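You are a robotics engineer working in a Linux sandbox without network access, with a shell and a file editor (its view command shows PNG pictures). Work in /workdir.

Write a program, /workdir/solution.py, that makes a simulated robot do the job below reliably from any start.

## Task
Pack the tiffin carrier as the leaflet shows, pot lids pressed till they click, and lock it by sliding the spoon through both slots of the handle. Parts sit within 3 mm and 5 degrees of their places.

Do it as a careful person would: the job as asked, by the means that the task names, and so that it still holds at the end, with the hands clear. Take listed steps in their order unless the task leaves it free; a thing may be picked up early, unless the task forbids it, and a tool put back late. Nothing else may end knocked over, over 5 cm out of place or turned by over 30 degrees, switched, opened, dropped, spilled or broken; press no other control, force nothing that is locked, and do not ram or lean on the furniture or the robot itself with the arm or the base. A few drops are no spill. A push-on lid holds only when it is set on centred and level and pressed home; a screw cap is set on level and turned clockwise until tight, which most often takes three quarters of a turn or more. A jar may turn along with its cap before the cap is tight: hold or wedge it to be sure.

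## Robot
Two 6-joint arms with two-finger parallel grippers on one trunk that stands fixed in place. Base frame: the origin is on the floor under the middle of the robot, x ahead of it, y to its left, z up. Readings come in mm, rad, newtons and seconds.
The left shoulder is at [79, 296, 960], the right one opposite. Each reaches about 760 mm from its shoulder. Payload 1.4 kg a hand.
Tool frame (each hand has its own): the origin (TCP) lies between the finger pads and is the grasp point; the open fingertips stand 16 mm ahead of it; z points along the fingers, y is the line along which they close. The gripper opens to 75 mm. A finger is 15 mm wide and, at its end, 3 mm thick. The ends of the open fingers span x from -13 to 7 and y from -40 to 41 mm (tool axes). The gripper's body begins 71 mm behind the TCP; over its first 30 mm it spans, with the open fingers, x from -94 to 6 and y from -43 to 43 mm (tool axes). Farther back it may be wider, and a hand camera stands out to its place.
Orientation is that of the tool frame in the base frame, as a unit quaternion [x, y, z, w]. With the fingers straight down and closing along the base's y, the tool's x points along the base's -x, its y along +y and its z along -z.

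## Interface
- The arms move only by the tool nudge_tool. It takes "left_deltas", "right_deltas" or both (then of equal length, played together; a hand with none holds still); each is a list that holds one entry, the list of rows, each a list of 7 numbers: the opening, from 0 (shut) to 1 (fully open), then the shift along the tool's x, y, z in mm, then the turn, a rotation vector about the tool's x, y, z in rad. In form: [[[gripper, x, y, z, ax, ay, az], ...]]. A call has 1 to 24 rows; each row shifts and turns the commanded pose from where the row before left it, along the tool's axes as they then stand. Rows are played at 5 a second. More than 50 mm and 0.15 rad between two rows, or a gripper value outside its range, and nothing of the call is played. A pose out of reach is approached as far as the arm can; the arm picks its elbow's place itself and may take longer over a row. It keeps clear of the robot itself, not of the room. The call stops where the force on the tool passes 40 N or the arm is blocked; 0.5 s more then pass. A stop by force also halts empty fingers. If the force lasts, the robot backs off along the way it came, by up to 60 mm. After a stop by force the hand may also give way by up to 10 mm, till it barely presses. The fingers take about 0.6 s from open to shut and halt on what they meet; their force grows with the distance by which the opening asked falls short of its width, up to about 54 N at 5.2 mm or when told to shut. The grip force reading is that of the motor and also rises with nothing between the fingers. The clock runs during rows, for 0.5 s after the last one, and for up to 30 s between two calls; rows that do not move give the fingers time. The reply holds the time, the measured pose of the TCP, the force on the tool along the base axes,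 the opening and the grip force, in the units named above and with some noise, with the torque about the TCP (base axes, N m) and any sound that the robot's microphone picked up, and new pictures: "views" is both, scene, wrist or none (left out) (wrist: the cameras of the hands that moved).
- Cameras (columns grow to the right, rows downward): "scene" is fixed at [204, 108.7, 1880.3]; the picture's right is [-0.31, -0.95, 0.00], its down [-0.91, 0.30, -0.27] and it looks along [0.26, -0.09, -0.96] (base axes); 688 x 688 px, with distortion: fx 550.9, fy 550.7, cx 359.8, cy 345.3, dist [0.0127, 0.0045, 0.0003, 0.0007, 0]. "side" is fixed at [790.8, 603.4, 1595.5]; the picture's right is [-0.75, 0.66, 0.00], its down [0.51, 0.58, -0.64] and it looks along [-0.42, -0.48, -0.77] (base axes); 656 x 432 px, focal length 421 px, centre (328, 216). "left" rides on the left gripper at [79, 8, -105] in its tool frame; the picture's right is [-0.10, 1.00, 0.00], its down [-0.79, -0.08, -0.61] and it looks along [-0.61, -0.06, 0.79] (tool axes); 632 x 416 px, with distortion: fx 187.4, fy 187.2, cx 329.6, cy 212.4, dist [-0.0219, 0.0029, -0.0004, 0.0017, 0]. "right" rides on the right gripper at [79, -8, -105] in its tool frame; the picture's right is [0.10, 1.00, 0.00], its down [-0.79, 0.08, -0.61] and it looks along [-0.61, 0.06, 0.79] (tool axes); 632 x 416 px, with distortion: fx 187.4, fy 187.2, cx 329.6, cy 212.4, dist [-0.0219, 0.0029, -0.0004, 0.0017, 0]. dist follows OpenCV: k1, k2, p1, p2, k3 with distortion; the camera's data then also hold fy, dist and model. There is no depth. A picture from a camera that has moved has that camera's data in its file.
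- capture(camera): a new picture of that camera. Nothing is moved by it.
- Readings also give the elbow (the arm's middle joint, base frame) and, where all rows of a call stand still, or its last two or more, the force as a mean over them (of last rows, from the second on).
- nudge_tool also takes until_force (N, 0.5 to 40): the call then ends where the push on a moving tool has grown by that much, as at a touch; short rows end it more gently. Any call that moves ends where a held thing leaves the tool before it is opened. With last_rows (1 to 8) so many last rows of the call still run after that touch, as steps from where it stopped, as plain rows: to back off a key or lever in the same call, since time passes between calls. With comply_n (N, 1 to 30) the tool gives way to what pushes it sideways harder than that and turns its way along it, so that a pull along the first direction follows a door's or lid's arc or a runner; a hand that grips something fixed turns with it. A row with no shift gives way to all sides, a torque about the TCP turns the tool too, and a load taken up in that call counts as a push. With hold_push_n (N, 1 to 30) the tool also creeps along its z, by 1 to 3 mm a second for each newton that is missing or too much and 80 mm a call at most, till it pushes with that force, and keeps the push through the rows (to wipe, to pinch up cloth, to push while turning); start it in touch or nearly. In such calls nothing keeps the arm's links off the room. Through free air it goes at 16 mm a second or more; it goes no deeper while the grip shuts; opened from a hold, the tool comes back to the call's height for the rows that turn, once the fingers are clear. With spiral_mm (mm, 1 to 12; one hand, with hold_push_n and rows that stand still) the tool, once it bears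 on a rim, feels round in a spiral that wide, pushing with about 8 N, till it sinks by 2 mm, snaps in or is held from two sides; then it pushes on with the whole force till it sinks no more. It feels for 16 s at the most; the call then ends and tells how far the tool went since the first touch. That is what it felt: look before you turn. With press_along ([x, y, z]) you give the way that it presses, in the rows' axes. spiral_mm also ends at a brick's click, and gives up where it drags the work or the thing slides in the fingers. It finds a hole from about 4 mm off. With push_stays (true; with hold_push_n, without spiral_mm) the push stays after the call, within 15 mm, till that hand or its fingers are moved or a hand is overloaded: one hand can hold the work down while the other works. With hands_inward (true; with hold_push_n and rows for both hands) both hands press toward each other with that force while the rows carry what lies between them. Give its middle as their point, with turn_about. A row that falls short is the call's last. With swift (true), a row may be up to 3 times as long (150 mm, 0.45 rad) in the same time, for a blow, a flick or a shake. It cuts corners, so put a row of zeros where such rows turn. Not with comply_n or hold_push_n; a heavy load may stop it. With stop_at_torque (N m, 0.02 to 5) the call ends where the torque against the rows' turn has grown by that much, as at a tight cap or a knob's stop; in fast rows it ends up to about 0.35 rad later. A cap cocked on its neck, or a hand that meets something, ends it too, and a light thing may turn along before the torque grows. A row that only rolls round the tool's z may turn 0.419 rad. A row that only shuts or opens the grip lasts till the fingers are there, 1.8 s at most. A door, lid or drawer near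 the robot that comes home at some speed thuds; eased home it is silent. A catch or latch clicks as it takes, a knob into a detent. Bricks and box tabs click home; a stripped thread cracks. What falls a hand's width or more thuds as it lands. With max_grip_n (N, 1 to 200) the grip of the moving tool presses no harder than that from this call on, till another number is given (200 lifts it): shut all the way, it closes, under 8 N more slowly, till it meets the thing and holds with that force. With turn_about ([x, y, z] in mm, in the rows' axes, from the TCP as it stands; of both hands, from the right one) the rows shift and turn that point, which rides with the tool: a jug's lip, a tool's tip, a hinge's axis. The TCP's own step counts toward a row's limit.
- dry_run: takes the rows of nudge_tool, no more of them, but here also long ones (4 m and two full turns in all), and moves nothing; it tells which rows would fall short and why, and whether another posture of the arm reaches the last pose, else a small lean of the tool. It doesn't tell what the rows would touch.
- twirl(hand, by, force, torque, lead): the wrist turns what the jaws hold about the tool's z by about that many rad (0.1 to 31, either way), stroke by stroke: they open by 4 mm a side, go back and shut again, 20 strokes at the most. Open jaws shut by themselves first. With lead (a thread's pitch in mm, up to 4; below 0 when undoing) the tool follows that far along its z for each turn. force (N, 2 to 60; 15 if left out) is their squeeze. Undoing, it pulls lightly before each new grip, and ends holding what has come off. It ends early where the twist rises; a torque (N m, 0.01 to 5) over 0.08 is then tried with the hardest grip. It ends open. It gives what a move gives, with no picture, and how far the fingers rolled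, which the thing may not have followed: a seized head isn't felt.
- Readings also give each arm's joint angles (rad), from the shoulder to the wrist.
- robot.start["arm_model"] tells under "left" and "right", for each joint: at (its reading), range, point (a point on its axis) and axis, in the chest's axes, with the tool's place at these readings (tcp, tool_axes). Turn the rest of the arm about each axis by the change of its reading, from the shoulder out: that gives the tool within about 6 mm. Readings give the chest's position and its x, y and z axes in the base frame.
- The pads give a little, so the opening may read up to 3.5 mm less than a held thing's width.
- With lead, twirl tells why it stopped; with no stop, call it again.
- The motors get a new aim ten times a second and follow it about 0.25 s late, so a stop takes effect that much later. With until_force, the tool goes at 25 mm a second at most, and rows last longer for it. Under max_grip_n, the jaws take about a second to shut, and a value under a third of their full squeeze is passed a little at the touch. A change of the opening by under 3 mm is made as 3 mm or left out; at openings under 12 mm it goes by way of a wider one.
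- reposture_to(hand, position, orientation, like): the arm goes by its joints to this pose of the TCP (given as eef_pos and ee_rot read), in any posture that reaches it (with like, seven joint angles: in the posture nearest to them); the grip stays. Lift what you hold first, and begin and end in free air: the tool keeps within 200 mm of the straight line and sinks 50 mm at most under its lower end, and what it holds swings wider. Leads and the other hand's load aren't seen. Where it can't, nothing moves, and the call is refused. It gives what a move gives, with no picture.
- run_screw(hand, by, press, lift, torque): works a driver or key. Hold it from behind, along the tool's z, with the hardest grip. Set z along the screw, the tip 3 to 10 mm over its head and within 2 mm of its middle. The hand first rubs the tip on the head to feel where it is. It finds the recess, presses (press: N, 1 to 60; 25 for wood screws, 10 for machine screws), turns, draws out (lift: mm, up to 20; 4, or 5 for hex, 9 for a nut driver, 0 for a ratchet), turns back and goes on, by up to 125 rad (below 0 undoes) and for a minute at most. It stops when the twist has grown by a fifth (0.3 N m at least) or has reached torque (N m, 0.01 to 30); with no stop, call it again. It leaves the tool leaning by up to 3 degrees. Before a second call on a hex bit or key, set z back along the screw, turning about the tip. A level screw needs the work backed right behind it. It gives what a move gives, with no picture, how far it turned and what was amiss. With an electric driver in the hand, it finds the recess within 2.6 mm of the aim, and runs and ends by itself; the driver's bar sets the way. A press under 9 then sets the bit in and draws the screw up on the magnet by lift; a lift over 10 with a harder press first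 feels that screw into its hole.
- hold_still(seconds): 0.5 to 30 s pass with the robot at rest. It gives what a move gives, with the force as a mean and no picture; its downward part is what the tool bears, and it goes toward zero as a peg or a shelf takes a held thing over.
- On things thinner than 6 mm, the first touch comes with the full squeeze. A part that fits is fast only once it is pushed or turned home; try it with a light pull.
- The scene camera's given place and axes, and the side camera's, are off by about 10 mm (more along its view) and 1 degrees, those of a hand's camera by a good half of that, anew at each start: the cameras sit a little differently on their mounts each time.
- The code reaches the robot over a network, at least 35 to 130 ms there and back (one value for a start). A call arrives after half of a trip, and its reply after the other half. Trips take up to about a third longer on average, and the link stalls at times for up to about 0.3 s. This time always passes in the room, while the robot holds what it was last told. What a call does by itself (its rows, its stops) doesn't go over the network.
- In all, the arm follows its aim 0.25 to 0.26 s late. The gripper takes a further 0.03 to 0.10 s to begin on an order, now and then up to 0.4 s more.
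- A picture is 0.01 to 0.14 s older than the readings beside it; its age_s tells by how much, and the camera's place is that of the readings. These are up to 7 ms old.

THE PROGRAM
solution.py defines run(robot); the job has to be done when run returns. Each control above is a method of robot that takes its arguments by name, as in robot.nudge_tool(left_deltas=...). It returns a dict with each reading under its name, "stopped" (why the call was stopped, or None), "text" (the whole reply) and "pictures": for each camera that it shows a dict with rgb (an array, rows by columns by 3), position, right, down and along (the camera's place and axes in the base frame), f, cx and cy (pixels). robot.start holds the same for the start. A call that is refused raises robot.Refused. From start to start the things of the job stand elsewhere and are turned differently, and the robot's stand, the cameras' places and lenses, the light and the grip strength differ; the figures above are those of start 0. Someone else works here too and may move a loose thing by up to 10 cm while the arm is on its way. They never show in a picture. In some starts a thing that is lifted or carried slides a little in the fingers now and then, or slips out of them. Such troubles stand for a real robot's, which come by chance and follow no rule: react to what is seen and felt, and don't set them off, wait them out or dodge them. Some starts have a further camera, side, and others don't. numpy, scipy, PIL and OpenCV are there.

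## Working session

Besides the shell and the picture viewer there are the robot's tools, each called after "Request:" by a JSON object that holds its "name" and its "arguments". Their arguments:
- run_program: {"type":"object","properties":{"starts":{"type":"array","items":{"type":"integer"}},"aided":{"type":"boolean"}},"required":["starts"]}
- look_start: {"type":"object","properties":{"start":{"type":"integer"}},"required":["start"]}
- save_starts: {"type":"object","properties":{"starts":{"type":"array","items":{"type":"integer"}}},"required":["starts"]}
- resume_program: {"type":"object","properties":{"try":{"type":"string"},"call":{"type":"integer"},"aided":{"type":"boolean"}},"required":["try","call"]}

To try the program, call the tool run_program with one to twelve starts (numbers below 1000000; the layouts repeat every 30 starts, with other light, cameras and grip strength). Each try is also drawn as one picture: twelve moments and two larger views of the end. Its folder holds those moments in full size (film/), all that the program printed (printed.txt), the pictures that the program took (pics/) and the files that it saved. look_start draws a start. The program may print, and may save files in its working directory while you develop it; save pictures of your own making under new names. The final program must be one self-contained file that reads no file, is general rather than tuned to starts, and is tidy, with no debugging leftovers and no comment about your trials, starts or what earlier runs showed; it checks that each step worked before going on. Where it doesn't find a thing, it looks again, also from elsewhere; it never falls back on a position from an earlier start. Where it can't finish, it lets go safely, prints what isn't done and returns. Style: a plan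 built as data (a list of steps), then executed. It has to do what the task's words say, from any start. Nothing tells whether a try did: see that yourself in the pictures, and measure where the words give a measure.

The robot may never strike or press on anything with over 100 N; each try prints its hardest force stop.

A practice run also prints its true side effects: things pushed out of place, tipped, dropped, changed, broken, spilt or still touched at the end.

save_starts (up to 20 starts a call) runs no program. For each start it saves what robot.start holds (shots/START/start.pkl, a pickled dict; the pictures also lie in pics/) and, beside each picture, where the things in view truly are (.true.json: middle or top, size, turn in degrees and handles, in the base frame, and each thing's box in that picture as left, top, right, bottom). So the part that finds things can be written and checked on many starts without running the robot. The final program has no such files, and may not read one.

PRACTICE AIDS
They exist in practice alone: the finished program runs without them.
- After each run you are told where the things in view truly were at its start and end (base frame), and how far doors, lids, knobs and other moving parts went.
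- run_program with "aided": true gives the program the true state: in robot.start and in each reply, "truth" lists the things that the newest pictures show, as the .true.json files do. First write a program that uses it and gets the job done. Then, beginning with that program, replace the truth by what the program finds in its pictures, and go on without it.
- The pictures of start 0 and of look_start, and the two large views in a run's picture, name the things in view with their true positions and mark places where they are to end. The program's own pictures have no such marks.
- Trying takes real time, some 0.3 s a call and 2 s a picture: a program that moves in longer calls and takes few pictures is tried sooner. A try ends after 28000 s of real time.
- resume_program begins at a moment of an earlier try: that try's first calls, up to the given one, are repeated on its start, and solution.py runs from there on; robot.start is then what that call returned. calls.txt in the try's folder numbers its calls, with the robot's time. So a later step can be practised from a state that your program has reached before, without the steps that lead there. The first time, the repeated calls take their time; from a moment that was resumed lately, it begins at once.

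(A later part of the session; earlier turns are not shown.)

```bash
cd /workdir && ls && wc -l src/* && cat src/s9*.py
```

```text
a1.py
a2.py
build.sh
cal.json
cal.pkl
cal.py
calshapes.py
cams.pkl
core.py
crop.py
dev.py
e.py
e1.py
e2.py
e3.py
e4.py
e5.py
e6.py
e7.py
ed.py
explib.py
extra.py
fit0.py
fs.py
fs2.py
fs3.py
g1.pkl
g1.py
geo.py
hooks.py
kin.py
lad.py
lagstat.py
lg.py
m1.py
m2.py
m3.py
mk.py
mont.py
off.py
ov.py
ov2.py
params.json
pics
reg.pkl
runs
sc.py
sc2.py
sc3.py
sc4.py
shots
sl.py
solution.py
src
src_old1
src_old2
src_old3
start0
t.py
t1.py
t2.py
thr.py
tilt.py
tp.py
tr.py
ts.py
tsv.py
tw.py
v
why.py
x_dry.py
x_k.py
  275 src/s1_geometry.py
  221 src/s2_parts.py
  127 src/s3_pictures.py
   88 src/s4_arms.py
  253 src/s5_belief.py
   72 src/s6_search.py
  293 src/s7_world.py
  112 src/s8_planning.py
  454 src/s9_job.py
 1895 total
# ---------------------------------------------------------------- how each part is handled

@dataclass
class Handling:
    """The tool's poses on a part to choose from, the part's width between the pads, and the force to hold it with.

    The fingers are `spare` wider than the part as they come and `release` wider as they leave. Where they don't fit
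    in beside it, they let it go from the least of the `drops` that gives them room.
    """
    grips: np.ndarray
    width: float
    force: float = 200.0
    spare: float = 12.0
    release: float = 4.0
    drops: tuple = (0,)
    lift: float = 55.0


def grips(places, holds, rolls=(0,)):
    return np.array([place @ turn(X, roll) @ hold for place, hold, roll in product(places, holds, rolls)])


def both_ways(places):
    return [place @ way for place in places for way in HALF_TURNS]


ACROSS = turn(Z, 90)
TIN_RIMS = both_ways([way @ shift(0, 64, TIN_HEIGHT) for way in headings(10) if abs(way[1, 1]) < 0.9])
TIN = Handling(grips(TIN_RIMS, [pinch(20, pitch) for pitch in range(10, 61, 10)]), 3, spare=20, release=12)
LADDOO = Handling(grips([shift(z=17.7)], [nip(1.5, 12, pitch) for pitch in range(0, 51, 10)], (-10, 0, 10)),
                  37, force=3, drops=(8, 12, 16, 20, 24))
HANDLING = {
    "frame": Handling(grips(both_ways([shift(0, 69, STRAP_TOP - 11)]), [nip(-2, 3, pitch) for pitch in range(10, 61, 10)]),
                      2.8, spare=22, release=16, lift=12),
    "red tin": TIN, "green tin": TIN, "yellow tin": TIN, "orange laddoo": LADDOO, "white laddoo": LADDOO,
    "pot": Handling(grips([shift(z=35)], [pinch(10, pitch) for pitch in range(0, 56, 5)]), 40, force=15, release=3, drops=(0, 4)),
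    "pot lid": Handling(grips([shift(z=11)], [pinch(7, pitch) for pitch in range(0, 56, 5)]), 45.5, release=3),
    "divider": Handling(grips(both_ways([turn(Z, 45) @ shift(x, 0, 36) for x in (25, 35)]),
                              [pinch(16, pitch) for pitch in range(10, 51, 10)]), 2.6, spare=20, release=10),
    "roll": Handling(grips([shift(0, y, 10.3) @ ACROSS for y in (-12, 0, 12)], [nip(2.5, 13, pitch) for pitch in range(0, 51, 10)],
                           range(-30, 31, 10)), 21, force=3, spare=11, drops=(0, 4, 8, 12, 16)),
    "carrier lid": Handling(grips([shift(z=24)], [pinch(8, pitch) for pitch in range(10, 51, 5)]), 28.4, force=40, spare=16, release=10),
    "handle": Handling(grips([shift(z=70.3) @ ACROSS], [nip(-2, 6, pitch) for pitch in range(0, 51, 10)], range(-75, 76, 15)),
                       17, release=10),
    "spoon": Handling(grips([shift(0, -88.2, 2.5) @ ACROSS], [nip(-2, 6, pitch) for pitch in range(20, 51, 5)]), 34, release=10),
}


# ---------------------------------------------------------------- the plan

@dataclass(eq=False)
class Step:
    """An action of the job on a part. Its place is given in the frame of its base, or in the world if it has none.

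    The part comes by way of the `entry` offsets from that place, with a look at each. One that `clicks` is pressed home.
    """
    action: str
    name: str
    base: str = None
    place: np.ndarray = None
    entry: tuple = ()
    clicks: bool = False


def from_above(*heights):
    return tuple((0, 0, height) for height in heights + (0,))


def between_the_straps(height, *lower):
    return ((-80, 0, height),) + from_above(height, *lower)


PLAN = [
    Step("draw_near", "frame", entry=from_above(12)),
    Step("pack", "red tin", "frame", shift(z=FRAME_FLOOR), between_the_straps(172, 150, 12)),
    Step("clear_away", "handle", entry=from_above(55, 12)),
    *[Step("pack", "pot", "red tin", pose(seat[:3, 3]), from_above(65, 22, 8)) for seat in SEATS[::-1]],
    *[Step("pack", "pot lid", "red tin", pose(seat[:3, 3] + 28 * Z), from_above(38, 22, 11), clicks=True) for seat in SEATS[::-1]],
    Step("lay_flat", "carrier lid", entry=from_above(55, 12)),
    Step("pack", "green tin", "frame", shift(z=FRAME_FLOOR + TIN_PITCH), between_the_straps(122, 100, 12)),
    Step("pack", "divider", "green tin", shift(z=TIN_FLOOR), from_above(65, 40, 12)),
    *[Step("pack", "orange laddoo", "green tin", shift(0, y, TIN_FLOOR), from_above(65, 35)) for y in (35, -35)],
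    *[Step("pack", "white laddoo", "green tin", shift(x, 0, TIN_FLOOR), from_above(65, 35)) for x in (35, -35)],
    Step("pack", "yellow tin", "frame", shift(z=FRAME_FLOOR + 2 * TIN_PITCH), between_the_straps(72, 50, 12)),
    *[Step("pack", "roll", "yellow tin", shift(x, 0, TIN_FLOOR), from_above(65, 28)) for x in (-34, 0, 34)],
    Step("pack", "carrier lid", "yellow tin", shift(z=TIN_PITCH), between_the_straps(14)),
    Step("pack", "handle", "frame", shift(z=169.5), from_above(60, 45, 28)),
    Step("pack", "spoon", "frame", shift(0, -16.3, 181.2), tuple((0, -y, 0) for y in (200, 184, 174, 160, 100, 50, 36, 20, 0))),
]


# ---------------------------------------------------------------- the job

@dataclass
class Way:
    """Which arm takes which part from where with what grip. The turns are those that leave the part as it is."""
    cost: float
    arm: Arm
    part: Body
    origin: np.ndarray
    grip: np.ndarray
    put_turn: np.ndarray
    drop: float


class Job:
    """Carries out the steps of the plan."""

    ATTEMPTS = 5
    HOVER = 55.0
    GIVE = 8.0
    EASY = 12.0
    WORTH_A_MOVE = 8.0

    def __init__(self, robot):
        self.world = World(robot)
        self.frame = self.world["frame"]
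        self.lost, self.packed, self.homes, self.frame_home = list(self.world.bodies), [], {}, None
        self.way, self.trail = None, []
        self.random = np.random.default_rng(0)

    # -------- choosing

    def goal(self, step):
        """Where a step's part belongs. A base that is alike from both sides is taken as it faces the robot."""
        if step.base is None:
            return step.place
        base = self.world[step.base]
        return min(base.pose @ base.shape.turns, key=lambda frame: abs(yaw_of(frame))) @ step.place

    def candidates(self, step):
        """The parts that a step may use; one that lies amiss in the carrier comes first."""
        parts = [body for body in self.world.bodies if body.name == step.name and body not in self.packed]
        return [part for part in parts if part.parent is not None] or parts

    def choose(self, step, whim=0.0):
        """The easiest way to do a step. With some whim, a way that is nearly as easy may be taken."""
        world, handling, parts, ways = self.world, HANDLING[step.name], self.candidates(step), []
        turns, goal = parts[0].shape.turns, self.goal(step)
        offsets = np.array(step.entry, float) @ goal[:3, :3].T
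        offsets = np.concatenate([between(pose(b), pose(a), 35, 1)[:, :3, 3] for a, b in zip(offsets, offsets[1:])])
        for arm in world.arms:
            picks = []
            for part in parts:
                tools = part.pose @ turns[:, None] @ handling.grips
                paths = [tools, drawn_back(tools, 25), drawn_back(tools, self.HOVER), moved(tools, handling.lift * Z)]
                picks.append(strain(arm, np.stack(paths, 2), handling.width + handling.spare, world.solids(), 4))
            for drop in handling.drops if np.isfinite(picks).any() else ():
                tools = goal @ turns[:, None] @ handling.grips
                low = moved(tools, (drop - 4 * step.clicks) * Z)
                paths = [low, drawn_back(low, 30)] + [moved(tools, np.maximum(offset, (-np.inf, -np.inf, drop))) for offset in offsets]
                puts = strain(arm, np.stack(paths, 2), handling.width + handling.release, world.solids(parts[0]), 2)
                puts += 0.5 * drop + whim * self.random.random(puts.shape[1])
                for part, pick in zip(parts, picks):
                    k = np.argmin(pick.min(0) + puts.min(0))
                    ways.append(Way(pick[:, k].min() + puts[:, k].min(), arm, part, part.pose @ turns[pick[:, k].argmin()],
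                                    handling.grips[k], turns[puts[:, k].argmin()], drop))
        way = min(ways, key=lambda way: way.cost, default=None)
        if way is None or not np.isfinite(way.cost):
            raise Setback(f"the {step.name} is out of reach")
        return way

    def rehearse(self, step, place, limit=np.inf):
        """By how much the later steps would be harder than easy if a step left its part at a place. Gives up at a limit."""
        world, packed = self.world, list(self.packed)
        before = [(body, body.parent, body.local) for body in world.bodies]
        spare_place, world[step.name].local, total = self.spare_place(), place, 0.0
        for later in PLAN[PLAN.index(step) + 1:]:
            if later.action == "clear_away":
                world[later.name].local = spare_place
            elif later.action == "pack" and total < limit:
                try:
                    way = self.choose(later)
                    part, cost = way.part, way.cost - 0.4 * way.drop
                except Setback:
                    part, cost = self.candidates(later)[0], 100.0
                total += max(0.0, cost - self.EASY)
                part.parent = world[later.base]
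                part.local = inverse(part.parent.pose) @ self.goal(later)
                self.packed.append(part)
        for body, parent, local in before:
            body.parent, body.local = parent, local
        self.packed = packed
        return total

    def spare_place(self):
        """The place on the table that the first tin leaves free."""
        tin = self.world["red tin"]
        return pose(self.homes.get(tin, tin.pose)[:3, 3])

    # -------- moving and looking

    def travel(self, arm, goal):
        """Moves by a clear way: briskly where there is room, else in corrected steps."""
        corners = []
        for corner, clear in route(arm, goal, self.world.solids(arm.load)) + [(None, 0)]:
            if clear > 10:
                corners.append(corner)
                continue
            if corners:
                arm.go(corners)
                corners = []
            if corner is not None and not arm.creep(corner, 3, leg=40 + 8 * max(clear, 0)):
                raise Setback(f"something is in the way of the {arm.side} hand")

    def park(self, arm):
        if apart(arm.pose, arm.parking())[0] > 60:
            self.travel(arm, arm.parking())

    def watch(self, arm, *bodies):
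        """Looks closely at things, any of which may have shifted a little. What fits badly is sought more widely.

        Other things that have plainly left their places are noted as lost.
        """
        world, picture = self.world, self.world.take_picture(arm)

        def seek(things, factor):
            for body in things:
                body.may_have_moved(factor)
            if things:
                world.sight(picture, arm)

        def worse_than(least, things):
            return [body for body in things if world.fit(body) < least]

        seek(bodies, 1)
        gone = [body for body in worse_than(0.2, bodies) if body.parent is None or body is arm.load and body.seen > 120]
        missing = [body for body in world.bodies if body.is_missing() and body not in (*bodies, *self.lost)]
        seek(worse_than(0.3, bodies) + missing, 3)
        self.lost += [body for body in missing if body.is_missing()]
        for factor in 8, 2:
            seek(worse_than(0.3, gone), factor)
        for body in worse_than(0.25, gone):
            raise Setback(f"the {body.name} is not where it was", worse_than(0.25, gone))

    def around(self, step):
        """The things that a step's part goes into."""
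        return [body for body in self.world.bodies if step.base and self.world[step.base].rides_on(body)]

    # -------- taking and putting

    def take(self, way, step):
        arm, part, handling = way.arm, way.part, HANDLING[step.name]
        leans = tilt_of(way.origin) > 3
        part.settle(part.parent, way.origin, doubt(2, 2, 2, 2) if leans or part.parent else doubt(2, 0.3, 0.3, 2))
        self.travel(arm, drawn_back(part.pose @ way.grip, self.HOVER))
        arm.open_to(handling.width + handling.spare)
        self.watch(arm, part)
        if self.lost:
            raise Setback(f"the {self.lost[0].name} has been moved")
        self.trail = [drawn_back(part.pose @ way.grip, self.HOVER)]
        if apart(arm.pose, self.trail[0])[0] > 4:
            arm.creep(self.trail[0], 2.5)
            self.watch(arm, part)
        if not arm.creep(part.pose @ way.grip, 1.2, leg=30, give=self.GIVE):
            raise Setback(f"the fingers came down on the {part.name}", [part])
        arm.grip(handling.width, handling.force)
        if not arm.holds(handling.width):
            raise Setback(f"the fingers missed the {part.name}", [part])
        if part.parent is None:
            self.homes[part], exits = part.pose, [handling.lift * Z]
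        else:
            exits = np.array(step.entry[-2::-1]) @ self.goal(step)[:3, :3].T
        off_centre = (inverse(arm.pose) @ part.pose @ way.grip)[1, 3]
        part.settle(arm.hand, moved(part.pose, -off_centre * arm.pose[:3, 1]), doubt(0.5, 0.5, 1, 1))
        arm.load, arm.sounds, arm.passed, self.trail = part, [], [], []
        for target in [moved(arm.pose, offset) for offset in exits]:
            arm.creep(target, 6, leg=60)

    def holding_at(self, way, step, offset):
        """The tool's pose when it holds the part at an offset from its place."""
        if apart(way.part.local, inverse(way.grip))[1] > 12:
            raise Setback(f"the {step.name} has turned in the fingers")
        offset = np.maximum(offset, (-np.inf, -np.inf, way.drop))
        return self.goal(step) @ pose(offset) @ way.put_turn @ inverse(way.part.local)

    def advance(self, way, step, start, end):
        """Brings the held part from one offset to the next. Where it catches, it tries again a little aside."""
        arm, is_last = way.arm, not any(end)
        across = (X, Y) if start[1] == end[1] else (X, Z)
        self.trail.append(arm.pose)
        for aside in [0 * X] + [size * axis for axis in across[::-1] for size in (1.5, -1.5)]:
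            if aside.any():
                arm.creep(self.trail[-1], 3)
                self.watch(arm, way.part, *self.around(step))
                arm.creep(self.holding_at(way, step, start + aside), 1.0)
            if arm.creep(self.holding_at(way, step, end + aside), 1.5 if is_last and not way.drop else 1.0, give=self.GIVE):
                if not is_last:
                    return self.watch(arm, way.part, *self.around(step))
                if not step.clicks or arm.press_down():
                    return None
        raise Setback(f"the {step.name} does not go in")

    def release(self, way, base):
        arm, part, handling = way.arm, way.part, HANDLING[way.part.name]
        frame = moved(part.pose, -way.drop * Z)
        if base is None:
            frame = pose((*frame[:2, 3], TABLE_HEIGHT)) @ turn(Z, yaw_of(frame))
        rests = base is None or way.drop
        part.settle(base, frame, doubt(2, 0.3, 0.3, 2) if rests else doubt(1.5, 1.5, 1.5, 1.5))
        arm.load, self.trail = None, []
        arm.open_to(max(handling.width, arm.gap + 1) + handling.release)
        arm.creep(drawn_back(arm.pose, 30), 6)

    def put(self, way, step):
        arm, part = way.arm, way.part
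        self.travel(arm, self.holding_at(way, step, step.entry[0]))
        part.may_have_moved(2)
        self.watch(arm, part, *self.around(step))
        if arm.error(self.holding_at(way, step, step.entry[0])) > 2.5:
            arm.creep(self.holding_at(way, step, step.entry[0]), 2)
        for start, end in zip(step.entry, step.entry[1:]):
            self.advance(way, step, start, end)
        self.release(way, step.base and self.world[step.base])
        self.watch(arm, part, *self.around(step))

    def move(self, step, whim):
        """Takes a part to its place and leaves it there."""
        self.way = way = self.choose(step, whim)
        for arm in self.world.arms:
            if arm is not way.arm:
                self.park(arm)
        self.take(way, step)
        self.put(way, step)

    def misfit(self, part, step):
        """How many mm and degrees a part is off its place."""
        misses = [to_vector(inverse(self.goal(step) @ way) @ part.pose) * part.shape.shown for way in part.shape.turns]
        miss = min(misses, key=lambda miss: np.linalg.norm(miss[3:]))
        return np.linalg.norm(miss[:3]), np.degrees(np.linalg.norm(miss[3:]))

    # -------- the actions

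    def is_vacant(self, place, body):
        """Whether a tin could stand at a place if the body were away."""
        disc = carry(place, np.r_[ring(70, 8, 36), ring(35, 8)])
        return all(solid.distance(disc).min() > 12 for solid in self.world.solids(body))

    def move_if_easier(self, step, places, whim):
        """Moves a part to the best of some places if the later steps are then clearly easier."""
        part = self.world[step.name]
        best, least = None, self.rehearse(step, part.pose) - self.WORTH_A_MOVE
        for place in places:
            if least > (0 if best is None else 3) and self.is_vacant(place, part):
                total = self.rehearse(step, place, least)
                best, least = (place, total) if total < least else (best, least)
        if best is not None:
            self.move(replace(step, place=best), whim)

    def draw_near(self, step, whim):
        """Brings the empty frame better within reach, by less than 5 cm from where it was found."""
        home = min(self.frame_home @ HALF_TURNS, key=lambda frame: abs(yaw_of(frame)))
        shifts = [np.maximum(38 * turn(Z, angle)[:3, 0], (-35, -38, 0)) for angle in (180, 215, 145, 250, 110)]
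        self.move_if_easier(step, [moved(home, offset) @ turn(Z, -15) for offset in shifts], whim)

    def clear_away(self, step, whim):
        """Takes the handle from in front of the frame if it would hinder the hands there."""
        self.move_if_easier(step, [self.spare_place()], whim)

    def lay_flat(self, step, whim):
        """A lid that leans on a tin is laid down beside it, so that it doesn't fall when the tin is lifted."""
        lid = self.world[step.name]
        if tilt_of(lid.pose) > 5:
            downhill, below = unit(lid.pose[:3, 2] * [1, 1, 0]), pose((*lid.pose[:2, 3], TABLE_HEIGHT))
            places = [moved(below, far * turn(Z, angle)[:3, :3] @ downhill) for far in (35, 50) for angle in (0, 30, -30, 60, -60)]
            place = next((place for place in places if self.is_vacant(place, lid)), self.spare_place())
            self.move(replace(step, place=place), whim)

    def pack(self, step, whim):
        self.move(step, whim)
        distance, angle = self.misfit(self.way.part, step)
        if (distance > 4 or angle > 5) and not (self.way.drop or step.clicks):
            raise Setback(f"the {step.name} is {distance:.1f} mm and {angle:.1f} degrees off its place")
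        self.packed.append(self.way.part)

    # -------- after a setback

    def free_hand(self):
        """Takes the working hand back out the way it came, and puts back what it still holds."""
        way, trail, self.way, self.trail = self.way, self.trail, None, []
        if way is None:
            return
        arm, part, handling = way.arm, way.part, HANDLING[way.part.name]
        if arm.load and not arm.holds(handling.width):
            part.settle(None, shift(), np.zeros(6))
            arm.load = None
            self.lost.append(part)
        if not arm.load and arm.opening < handling.width:
            arm.open_to(handling.width + handling.release)
        for target in trail[::-1]:
            arm.creep(target, 3)
        if arm.load:
            self.way = way
            self.put_back(way)
            self.way = None

    def put_back(self, way):
        """Sets the held part down at its home: level if the arm can, else with the hand as it took it."""
        arm, part, lift = way.arm, way.part, HANDLING[way.part.name].lift * Z
        tools = [self.homes[part] @ heading @ hold for heading in part.shape.turns for hold in (inverse(part.local), way.grip)]
        tool = max(tools, key=lambda tool: arm.room(np.array([tool, moved(tool, lift)])).min() > 1.5)
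        self.travel(arm, moved(tool, lift))
        arm.creep(tool, 2, leg=15, give=self.GIVE)
        self.release(replace(way, drop=0), None)
        self.lost.append(part)

    def find_lost(self):
        for arm in self.world.arms:
            self.park(arm)
        self.world.survey([body for body in self.world.bodies if body in self.lost and body.parent is None])
        self.lost = []
        if self.frame_home is None:
            self.frame_home = self.frame.pose

    def do(self, step):
        """Does one step, and begins it anew after a setback."""
        for attempt in range(self.ATTEMPTS):
            try:
                self.free_hand()
                if self.lost:
                    self.find_lost()
                getattr(self, step.action)(step, whim=2.0 * attempt)
                self.way = None
                return True
            except Setback as setback:
                print(f"{step.name}: {setback}")
                self.lost += setback.lost
        return False

    def set_down(self):
        """Lowers what a hand could not put back till it rests on something, and lets go of it."""
        for arm in self.world.arms:
            if arm.load:
                arm.creep(moved(arm.pose, (TABLE_HEIGHT - arm.load.pose[2, 3]) * Z), 2, leg=15, give=self.GIVE)
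                arm.load = None
                arm.open_to(arm.gap + 12)
                arm.creep(drawn_back(arm.pose, 30), 6)

    def finish(self):
        """Lets go of whatever is held and takes the hands away."""
        for action in self.free_hand, self.set_down, *[partial(self.park, arm) for arm in self.world.arms]:
            try:
                action()
            except Setback as setback:
                print(setback)


def run(robot):
    job, steps = Job(robot), list(PLAN)
    while steps and job.do(steps[0]):
        steps.pop(0)
    job.finish()
    left = [step.name for step in steps if step.action == "pack"]
    print("Not done: " + ", ".join(left) if left else "The carrier is packed and locked.")
```

```bash
cd /workdir && cat src/s7*.py src/s8*.py
```

```text
# ---------------------------------------------------------------- the arms

class Setback(Exception):
    """A step did not go as planned. `lost` are the things that are not where they were taken to be."""

    def __init__(self, reason, lost=()):
        super().__init__(reason)
        self.lost = list(lost)


class Arm:
    """Moves one hand to true poses, making up for the arm's known errors and for its friction."""

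    WIDEST, NEAR = 75.0, 3.5
    PLAY = doubt(0.6, 0.6, 0.15, 0.15)
    MOUNT = np.r_[3.3, 3.3, 8, np.radians([0.37] * 3)]

    def __init__(self, robot, belief, side):
        start = robot.start
        self.robot, self.belief, self.side, self.sign = robot, belief, side, 1 if side == "left" else -1
        self.linkage = Linkage(start["arm_model"][side], np.array(start["chest position"]))
        self.command, self.bias = self.reading_in(start), np.zeros(6)
        self.flange = Flange(belief, self.linkage, self.command)
        self.hand = Node(belief, self.flange, np.eye(4), self.PLAY)
        mount = inverse(self.command) @ Picture(start["pictures"][side]).pose
        self.camera = Node(belief, self.hand, mount, self.MOUNT)
        self.fingers = Body(belief, "fingers", None, self.hand)
        self.gap, self.opening = start[side + "_finger_gap"], self.WIDEST
        self.force, self.squeeze, self.load, self.sounds, self.passed = np.zeros(3), 0.0, None, [], []

    @property
    def pose(self):
        return self.hand.pose

    def reading_in(self, reply):
        return pose(reply[self.side + "_eef_pos"], Rotation.from_quat(reply[self.side + "_ee_rot"]).as_matrix())

    def read(self, reply):
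        reading = self.reading_in(reply)
        distance, angle = apart(self.flange.reading, reading)
        keep = np.exp(-distance / 150 - angle / 30)
        self.hand.local = from_vector(keep * to_vector(self.hand.local))
        self.belief.loosen(self.hand, np.diag(self.PLAY) * np.sqrt(1 - keep ** 2), keep)
        self.flange.read(reading)
        self.gap, self.squeeze = reply[self.side + "_finger_gap"], reply[self.side + "_finger_force"]
        self.force = np.array(reply[self.side + "_wrist_force"], float)
        if reply.get("heard"):
            self.sounds.append(str(reply["heard"]))

    def room(self, targets):
        """How many degrees true poses of the tool leave to the arm's limits."""
        return self.linkage.room(targets @ inverse(self.flange.offset(self.linkage.error_modes(targets))))

    def aim(self, target):
        """The command that brings the tool to a true pose."""
        reading = self.flange.reading_for(target @ inverse(self.hand.local))
        return moved(reading, self.bias[:3]) @ from_vector(np.r_[0, 0, 0, self.bias[3:]])

    def miss(self, target):
        """What the tool lacks to a true pose: a shift in the world's axes and a turn in its own."""
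        return np.r_[target[:3, 3] - self.pose[:3, 3], to_vector(inverse(self.pose) @ target)[3:]]

    def play(self, commands, **options):
        """Runs through commanded poses. A stop by the robot is a setback."""
        for first in range(0, len(commands), 24):
            poses = [self.command, *commands[first:first + 24]]
            rows = [[self.opening / self.WIDEST, *to_vector(inverse(a) @ b).tolist()] for a, b in zip(poses, poses[1:])]
            reply = self.robot.nudge_tool(**{self.side + "_deltas": [rows]}, **options)
            self.command = poses[-1]
            self.read(reply)
            short = [key for key in reply if "out of reach" in key]
            if reply["stopped"] or short:
                self.command = self.flange.reading
                raise Setback(f"the {self.side} arm was stopped: {reply['stopped'] or short[0]}")

    def slide(self, command):
        self.play(between(self.command, command, 14, 4))

    def go(self, corners):
        """Moves through free air along straight lines, with a rest at each corner."""
        commands, start, step = [], self.pose, 32 if self.load else 45
        for corner in corners:
            for target in between(start, corner, step, step / 5.6):
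                previous = commands[-1] if commands else self.command
                commands += list(between(previous, self.aim(target), 49, 8.4))
            commands, start = commands + commands[-1:], corner
        self.passed += corners
        self.play(commands[:-1])
        self.bias += 0.5 * self.miss(corners[-1])

    def error(self, target, way=0 * Z):
        """How far the fingers and their load are from a pose; a miss along the way counts half."""
        points = np.r_[ring(25, 0), carry(self.load.local, self.load.shape.points[::8])] if self.load else ring(25, 0)
        misses = carry(target, points) - carry(self.pose, points)
        return np.sqrt(np.mean(dot(misses, misses) - 0.75 * (misses @ way) ** 2))

    def is_blocked(self, way):
        return (self.command - self.flange.reading)[:3, 3] @ way > 4 and -self.force @ way > 7

    def creep(self, target, tolerance, leg=50, give=np.inf):
        """Moves straight to a pose and corrects what friction leaves. Tells whether it got there.

        It eases off where the force rises, or where something holds the hand back by more than `give`.
        """
        way = unit(self.miss(target)[:3]) * (np.linalg.norm(self.miss(target)[:3]) > 3)
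        points, bias = list(between(self.pose, target, leg, 20)), self.bias.copy()
        self.passed.append(target)
        for k, point in enumerate(points + [target] * 3):
            self.slide(self.aim(point))
            if self.is_blocked(way) or np.linalg.norm((self.bias - bias + self.miss(point))[:3]) > give:
                error, self.bias = self.error(target), bias
                self.slide(self.aim(self.pose))
                return error < self.NEAR
            self.bias += 0.7 * self.miss(point)
            if k >= len(points) - 1 and self.error(target, way) < tolerance:
                return True
        return self.error(target) < self.NEAR

    def press_down(self):
        """Presses straight down, harder each time till something clicks, and eases off. Tells whether it clicked."""
        def clicked():
            return any(word in sound for sound in self.sounds for word in ("snap", "click"))

        start = self.command
        for force in range(0, 36, 5):
            if clicked() or self.force[2] > 28:
                break
            self.slide(self.linkage.exerting(moved(start, -5 * Z), -force * Z))
        self.slide(start)
        return clicked()

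    def open_to(self, gap):
        self.opening = float(min(gap, self.WIDEST))
        self.play([self.command], max_grip_n=200)

    def grip(self, width, force):
        """Shuts the fingers on a thing. For a light grip, they stop 3 mm short of its width at the latest."""
        self.opening = width - 3.0 if force < 20 else 0.0
        self.play([self.command] * 2, max_grip_n=force)

    def holds(self, width):
        return self.squeeze > 1 and self.gap > 0.5 and abs(self.gap - width + 1) < 4

    def hulls(self):
        """The convex pieces of the gripper that its camera sees."""
        pieces = [cuts[k:k + 2].reshape(-1, 3) for cuts in finger_cuts(self.gap) for k in range(len(cuts) - 1)]
        return [carry(self.pose, corners) for corners in pieces + [PALM, MOTOR]]

    def viewpoint(self, place, farthest):
        """A pose above all things from which the camera sees a place on the table."""
        way = (place - self.linkage.base)[:2]
        distance = np.clip(np.linalg.norm(way) - 80, 220, farthest)
        heading = np.degrees(np.arctan2(way[1], way[0]))
        return pose((*(self.linkage.base[:2] + distance * unit(way)), TABLE_HEIGHT + 250)) @ pointing(heading, distance / 10 - 20)

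    def parking(self):
        return self.viewpoint(self.linkage.base + [80, 200 * self.sign, 0], 220)


# ---------------------------------------------------------------- the table and what stands on it

TABLE_HEIGHT = 759.0
WITHIN_REACH = (200, -660), (780, 660)

# The things, in the order in which they are sought, and how many there are of each.
THINGS = [("leaflet", leaflet_shape(), 1), ("pot lid", pot_lid_shape(), 3), ("spoon", spoon_shape(), 1),
          ("carrier lid", lid_shape(), 1), ("red tin", tin_shape("red"), 1), ("green tin", tin_shape("green"), 1),
          ("yellow tin", tin_shape("yellow"), 1), ("frame", frame_shape(), 1),
          ("pot", pot_shape(), 3), ("white laddoo", laddoo_shape("white"), 2), ("roll", roll_shape(), 3),
          ("orange laddoo", laddoo_shape("orange"), 2), ("handle", handle_shape(), 1), ("divider", divider_shape(), 1)]


class World:
    """All that the program knows of the things, the hands and the cameras."""

    def __init__(self, robot):
        self.robot, self.belief = robot, Belief()
        self.arms = [Arm(robot, self.belief, side) for side in ("left", "right")]
        self.bodies = [Body(self.belief, name, shape) for name, shape, count in THINGS for _ in range(count)]
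        self.scene = Node(self.belief, None, Picture(robot.start["pictures"]["scene"]).pose,
                          np.r_[10, 10, 20, np.radians([1, 1, 1])])

    def __getitem__(self, name):
        return next(body for body in self.bodies if body.name == name)

    def solids(self, without=None):
        return [solid for body in self.bodies if not body.rides_on(without) for solid in body.solids()]

    def fit(self, body):
        """How well the last picture showed a body, with what rides on it, where it is taken to be."""
        riders = [other for other in self.bodies if other.rides_on(body)]
        return sum(other.seen * other.support for other in riders) / max(sum(other.seen for other in riders), 40)

    def take_picture(self, arm=None):
        name = arm.side if arm else "scene"
        picture = Picture(self.robot.capture(camera=name)["pictures"][name])
        picture.pose = (arm.camera if arm else self.scene).pose
        picture.block_out(arm.hulls() if arm else [])
        return picture

    def sight(self, picture, arm=None):
        """Corrects all estimates by a picture of an arm's camera, or of the scene camera."""
        if arm is None:
            return Sighting(self.belief, picture, self.scene, self.bodies).run([self.bodies])
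        arm.fingers.shape = gripper_shape(arm.gap, arm.sign)
        standing = [body for body in self.bodies if body is not arm.load]
        return Sighting(self.belief, picture, arm.camera, self.bodies, arm.fingers).run([[arm.fingers], standing])

    def look(self, arm):
        picture = self.take_picture(arm)
        self.sight(picture, arm)
        return picture

    def locate(self, sought, pictures):
        """Puts things where the pictures show them best on the table, clear of all the others."""
        search = Search(pictures, *WITHIN_REACH, TABLE_HEIGHT)
        known = [body for body in self.bodies if body not in sought and body.parent is None]

        def is_free(places):
            solids = [solid for other in self.bodies if any(map(other.rides_on, known)) for solid in other.solids()]
            raised = places + 10 * Z
            free = np.any([p.shows(raised) & ~hidden_by(solids, p.pose[:3, 3], raised) for p in pictures], axis=0)
            for other in known:
                local = carry(inverse(other.pose), places)
                free &= np.hypot(local[:, 0], local[:, 1]) > other.shape.radius + body.shape.radius
                free &= (local[:, 0] < 100) | (other.name != "leaflet")
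            return free

        for body in sorted(sought, key=self.bodies.index):
            frame = search.best(body.shape, is_free)
            if frame is None:
                raise Setback(f"the {body.name} is nowhere to be seen", sought)
            body.settle(None, frame, doubt(4, 0.3, 0.3, 4) if tilt_of(frame) < 1 else doubt(4, 4, 6, 0))
            known.append(body)

    def tell_tins_apart(self, tins, pictures):
        """The tins differ in the colour of their bands."""
        solids = self.solids()

        def votes(colour, tin):
            spots = carry(tin.pose, TIN_BAND)
            return sum(picture.likeness(colour, picture.project(spots))
                       @ (picture.shows(spots) & ~hidden_by(solids, picture.pose[:3, 3], spots)) for picture in pictures)

        order = max(permutations(tins), key=lambda order: sum(votes(a.name.split()[0], b) for a, b in zip(tins, order)))
        for tin, frame in zip(tins, [tin.pose for tin in order]):
            tin.local = frame

    def find_heading(self, body, pictures):
        """Turns a nearly round body to where its lugs, rings or straps show best."""
        def fit(frame, picture):
            eye = carry(inverse(frame), picture.pose[:3, 3])
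            points, spans = body.shape.outline(eye)
            shown = picture.shows(carry(frame, points)) & ~hidden_by(body.shape.solids, eye, points)
            pixels, ahead = (picture.project(carry(frame, p[shown])) for p in (points, points + spans))
            tangents = ahead - pixels
            return picture.edge_score(pixels, tangents[:, ::-1] * [1, -1], 1) @ np.minimum(np.linalg.norm(tangents, axis=1), 4)

        turns = headings(3, 360 / len(body.shape.turns))
        best = max(turns, key=lambda way: sum(fit(body.pose @ way, picture) for picture in pictures))
        if abs(yaw_of(best)) > 4:
            body.settle(body.parent, body.pose @ best, doubt(2, 0.3, 0.3, 2))
        return abs(yaw_of(best))

    def glance(self, arm, place, farthest):
        """A parked hand goes out to look at a place, and comes back."""
        arm.go([arm.viewpoint(place, farthest)])
        picture = self.look(arm)
        arm.go([arm.parking()])
        return picture

    def survey(self, sought):
        """With the arms parked, finds things in the scene's picture and has the hands' cameras bear that out."""
        pictures, doubtful = [self.take_picture()], sought
        laden = {body.parent for body in self.bodies}
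        for farthest in (300, 470, 400, 470, 350) if sought else ():
            for body in laden.intersection(doubtful):
                body.loosen(doubt(15, 0.3, 0.3, 8))
            self.locate([body for body in doubtful if body not in laden], pictures)
            self.sight(pictures[0])
            for arm in self.arms:
                own = [body.pose[:3, 3] for body in doubtful if arm.sign * body.pose[1, 3] >= 0]
                if own:
                    pictures.append(self.glance(arm, np.mean(own, 0) if farthest == 300 else own[0], farthest))
                    doubtful = [body for body in doubtful if not body.shows_well()]
            if not doubtful:
                break
        self.tell_tins_apart([body for body in sought if body.name.endswith("tin")], pictures)
        for body in sought:
            if body.name.endswith(("tin", "frame")) and body not in laden:
                self.find_heading(body, pictures)


# ---------------------------------------------------------------- planning

AMPLE = 25.0


def clearance(arm, tools, gap, solids, load=None):
    """For a stack of the tool's poses, how far the arm and its load stay from solids and from the table."""
    own = gripper_balls(gap) if load is None else np.r_[gripper_balls(gap), load]
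    wrist = arm.linkage.balls(tools)
    points = np.concatenate([carry(tools, own[:, :3]), wrist[..., :3]], 1).reshape(-1, 3).astype(np.float32)
    radii = np.tile(np.r_[own[:, 3], wrist[0, :, 3]], len(tools)).astype(np.float32)
    x, y, z = np.ascontiguousarray(points.T)
    least = np.minimum(2 * (z - radii - TABLE_HEIGHT) + 2, AMPLE)
    lowest = (z - radii).min()
    for solid in solids:
        centre, half = solid.bounds
        if centre[2] + half[2] + AMPLE < lowest:
            continue
        near = np.flatnonzero(np.abs(y - np.float32(centre[1])) - radii < half[1] + AMPLE)
        for column, k in (z, 2), (x, 0):
            near = near[np.abs(column[near] - centre[k]) - radii[near] < half[k] + AMPLE]
        if len(near):
            least[near] = np.minimum(least[near], solid.distance(points[near]) - radii[near])
    return least.reshape(len(tools), -1).min(1)


def drawn_back(tools, distance):
    """The tool, moved up as steeply as it can while its pads slide along what lies between them."""
    across = tools[..., :3, 1]
    return moved(tools, distance * unit(Z - across * across[..., 2:]))


def strain(arm, paths, gap, solids, wanted):
    """How near each path, a row of the tool's poses, comes to the arm's limits and to obstacles."""
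    flat = paths.reshape((-1,) + paths.shape[-3:])
    room = np.full(len(flat), -1.0)
    likely = np.flatnonzero(arm.linkage.room(flat[:, 0]) > -25)
    room[likely] = arm.room(flat[likely]).min(1)
    cost, reached = np.full(len(flat), np.inf), np.flatnonzero(room > 1.5)
    if len(reached):
        clear = clearance(arm, flat[reached].reshape(-1, 4, 4), gap, solids).reshape(len(reached), -1).min(1)
        cost[reached] = 10 * np.exp(-room[reached] / 4) + 10 * np.exp(-np.maximum(clear, -4) / wanted)
    return cost.reshape(paths.shape[:-3])


def waypoints(start, goal, passed, count, level):
    """Poses through which a way may lead: those that the hand has passed, some beside each end, and more between."""
    random, nodes = np.random.default_rng(count), [start, goal]
    for frame in passed[:-40:-1]:
        if all(sum(apart(frame, node)) > 8 for node in nodes):
            nodes.append(frame)
    known = len(nodes)
    for end in start, goal:
        backward = unit(-end[:3, 2] * [1, 1, 0] + 0.3 * end[:3, 0] * [1, 1, 0])
        nodes += [moved(end, way * far + Z * up)
                  for way, far in ((X, 0), *product((-X, backward), (50, 110, 180))) for up in (0, 40, 100)][1:]
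    for end in [start, goal] * count:
        place = start[:3, 3] + random.random() * (goal - start)[:3, 3] + random.uniform((-180, -60, 0), (20, 60, 130))
        axes = turn(Z, random.uniform(-100, 100)) @ end if level else pointing(*random.uniform((-60, 10), (60, 40)))
        nodes.append(pose(place, axes[:3, :3]))
        step = random.random() * random.uniform((-170, -80, -10, -50), (20, 80, 90, 50))
        nodes.append(pose(end[:3, 3] + step[:3], (turn(Z, step[3]) @ end)[:3, :3]))
    return np.array(nodes), np.arange(len(nodes)) < known


def cheapest_legs(costs):
    """The cost and the legs of the cheapest path from node 0 to node 1."""
    total, previous = dijkstra(costs, indices=0, return_predecessors=True)
    legs = [(previous[1], 1)]
    while legs[0][0] > 0:
        legs.insert(0, (previous[legs[0][0]], legs[0][0]))
    return total[1], legs


def route(arm, goal, solids):
    """The corners of a clear way to a goal, each with the least clearance on the way to it. A load stays level.

    Legs are checked only as the cheapest path comes to use them; those that pass where one was blocked are tried later.
    """
    load = arm.load and np.concatenate([solid.placed(arm.load.local).balls() for solid in arm.load.shape.solids])
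    for count in 25, 60, 100:
        nodes, known = waypoints(arm.pose, goal, arm.passed, count, level=arm.load is not None)
        clear = clearance(arm, nodes, arm.gap, solids, load)
        least = min(4, clear[0] - 1, clear[1] - 1)
        nodes = nodes[known | (clear > least + 3) & (arm.room(nodes) > 3)]
        spans = nodes[None, :, :3, 3] - nodes[:, None, :3, 3]
        cosine = (np.einsum("aij,bij->ab", nodes[:, :3, :3], nodes[:, :3, :3]) - 1) / 2
        costs = np.linalg.norm(spans, axis=-1) + 60 * np.arccos(np.clip(cosine, -1, 1)) + 50
        suspect, margins, best, lowest = np.zeros_like(costs), np.full_like(costs, np.nan), None, np.inf
        for turn_number in range(8 * count):
            total, legs = cheapest_legs(costs + suspect * np.isnan(margins))
            if total >= 0.97 * lowest or best and turn_number > 80:
                break
            for a, b in [leg for leg in legs[::-1] if np.isnan(margins[leg])]:
                steps = between(nodes[a], nodes[b], 12, 4)
                room = arm.room(steps)
                clear = clearance(arm, steps, arm.gap, solids, load) if room.min() > 0.5 else room - 99
                margins[a, b] = clear.min()
                costs[a, b] += 150 * np.exp(-clear / 5).sum() if clear.min() > least else np.inf
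                if clear.min() < 12:
                    spot = steps[clear.argmin(), :3, 3] - nodes[:, None, :3, 3]
                    along = np.clip(dot(spot, spans) / (dot(spans, spans) + 1), 0, 1)
                    suspect += 40 * (np.linalg.norm(along[..., None] * spans - spot, axis=-1) < 35)
                if clear.min() <= least:
                    break
            if sum(costs[leg] for leg in legs) < lowest:
                best, lowest = [(nodes[b], margins[a, b]) for a, b in legs], sum(costs[leg] for leg in legs)
        if best:
            return best
    raise Setback(f"the {arm.side} arm finds no clear way")
```

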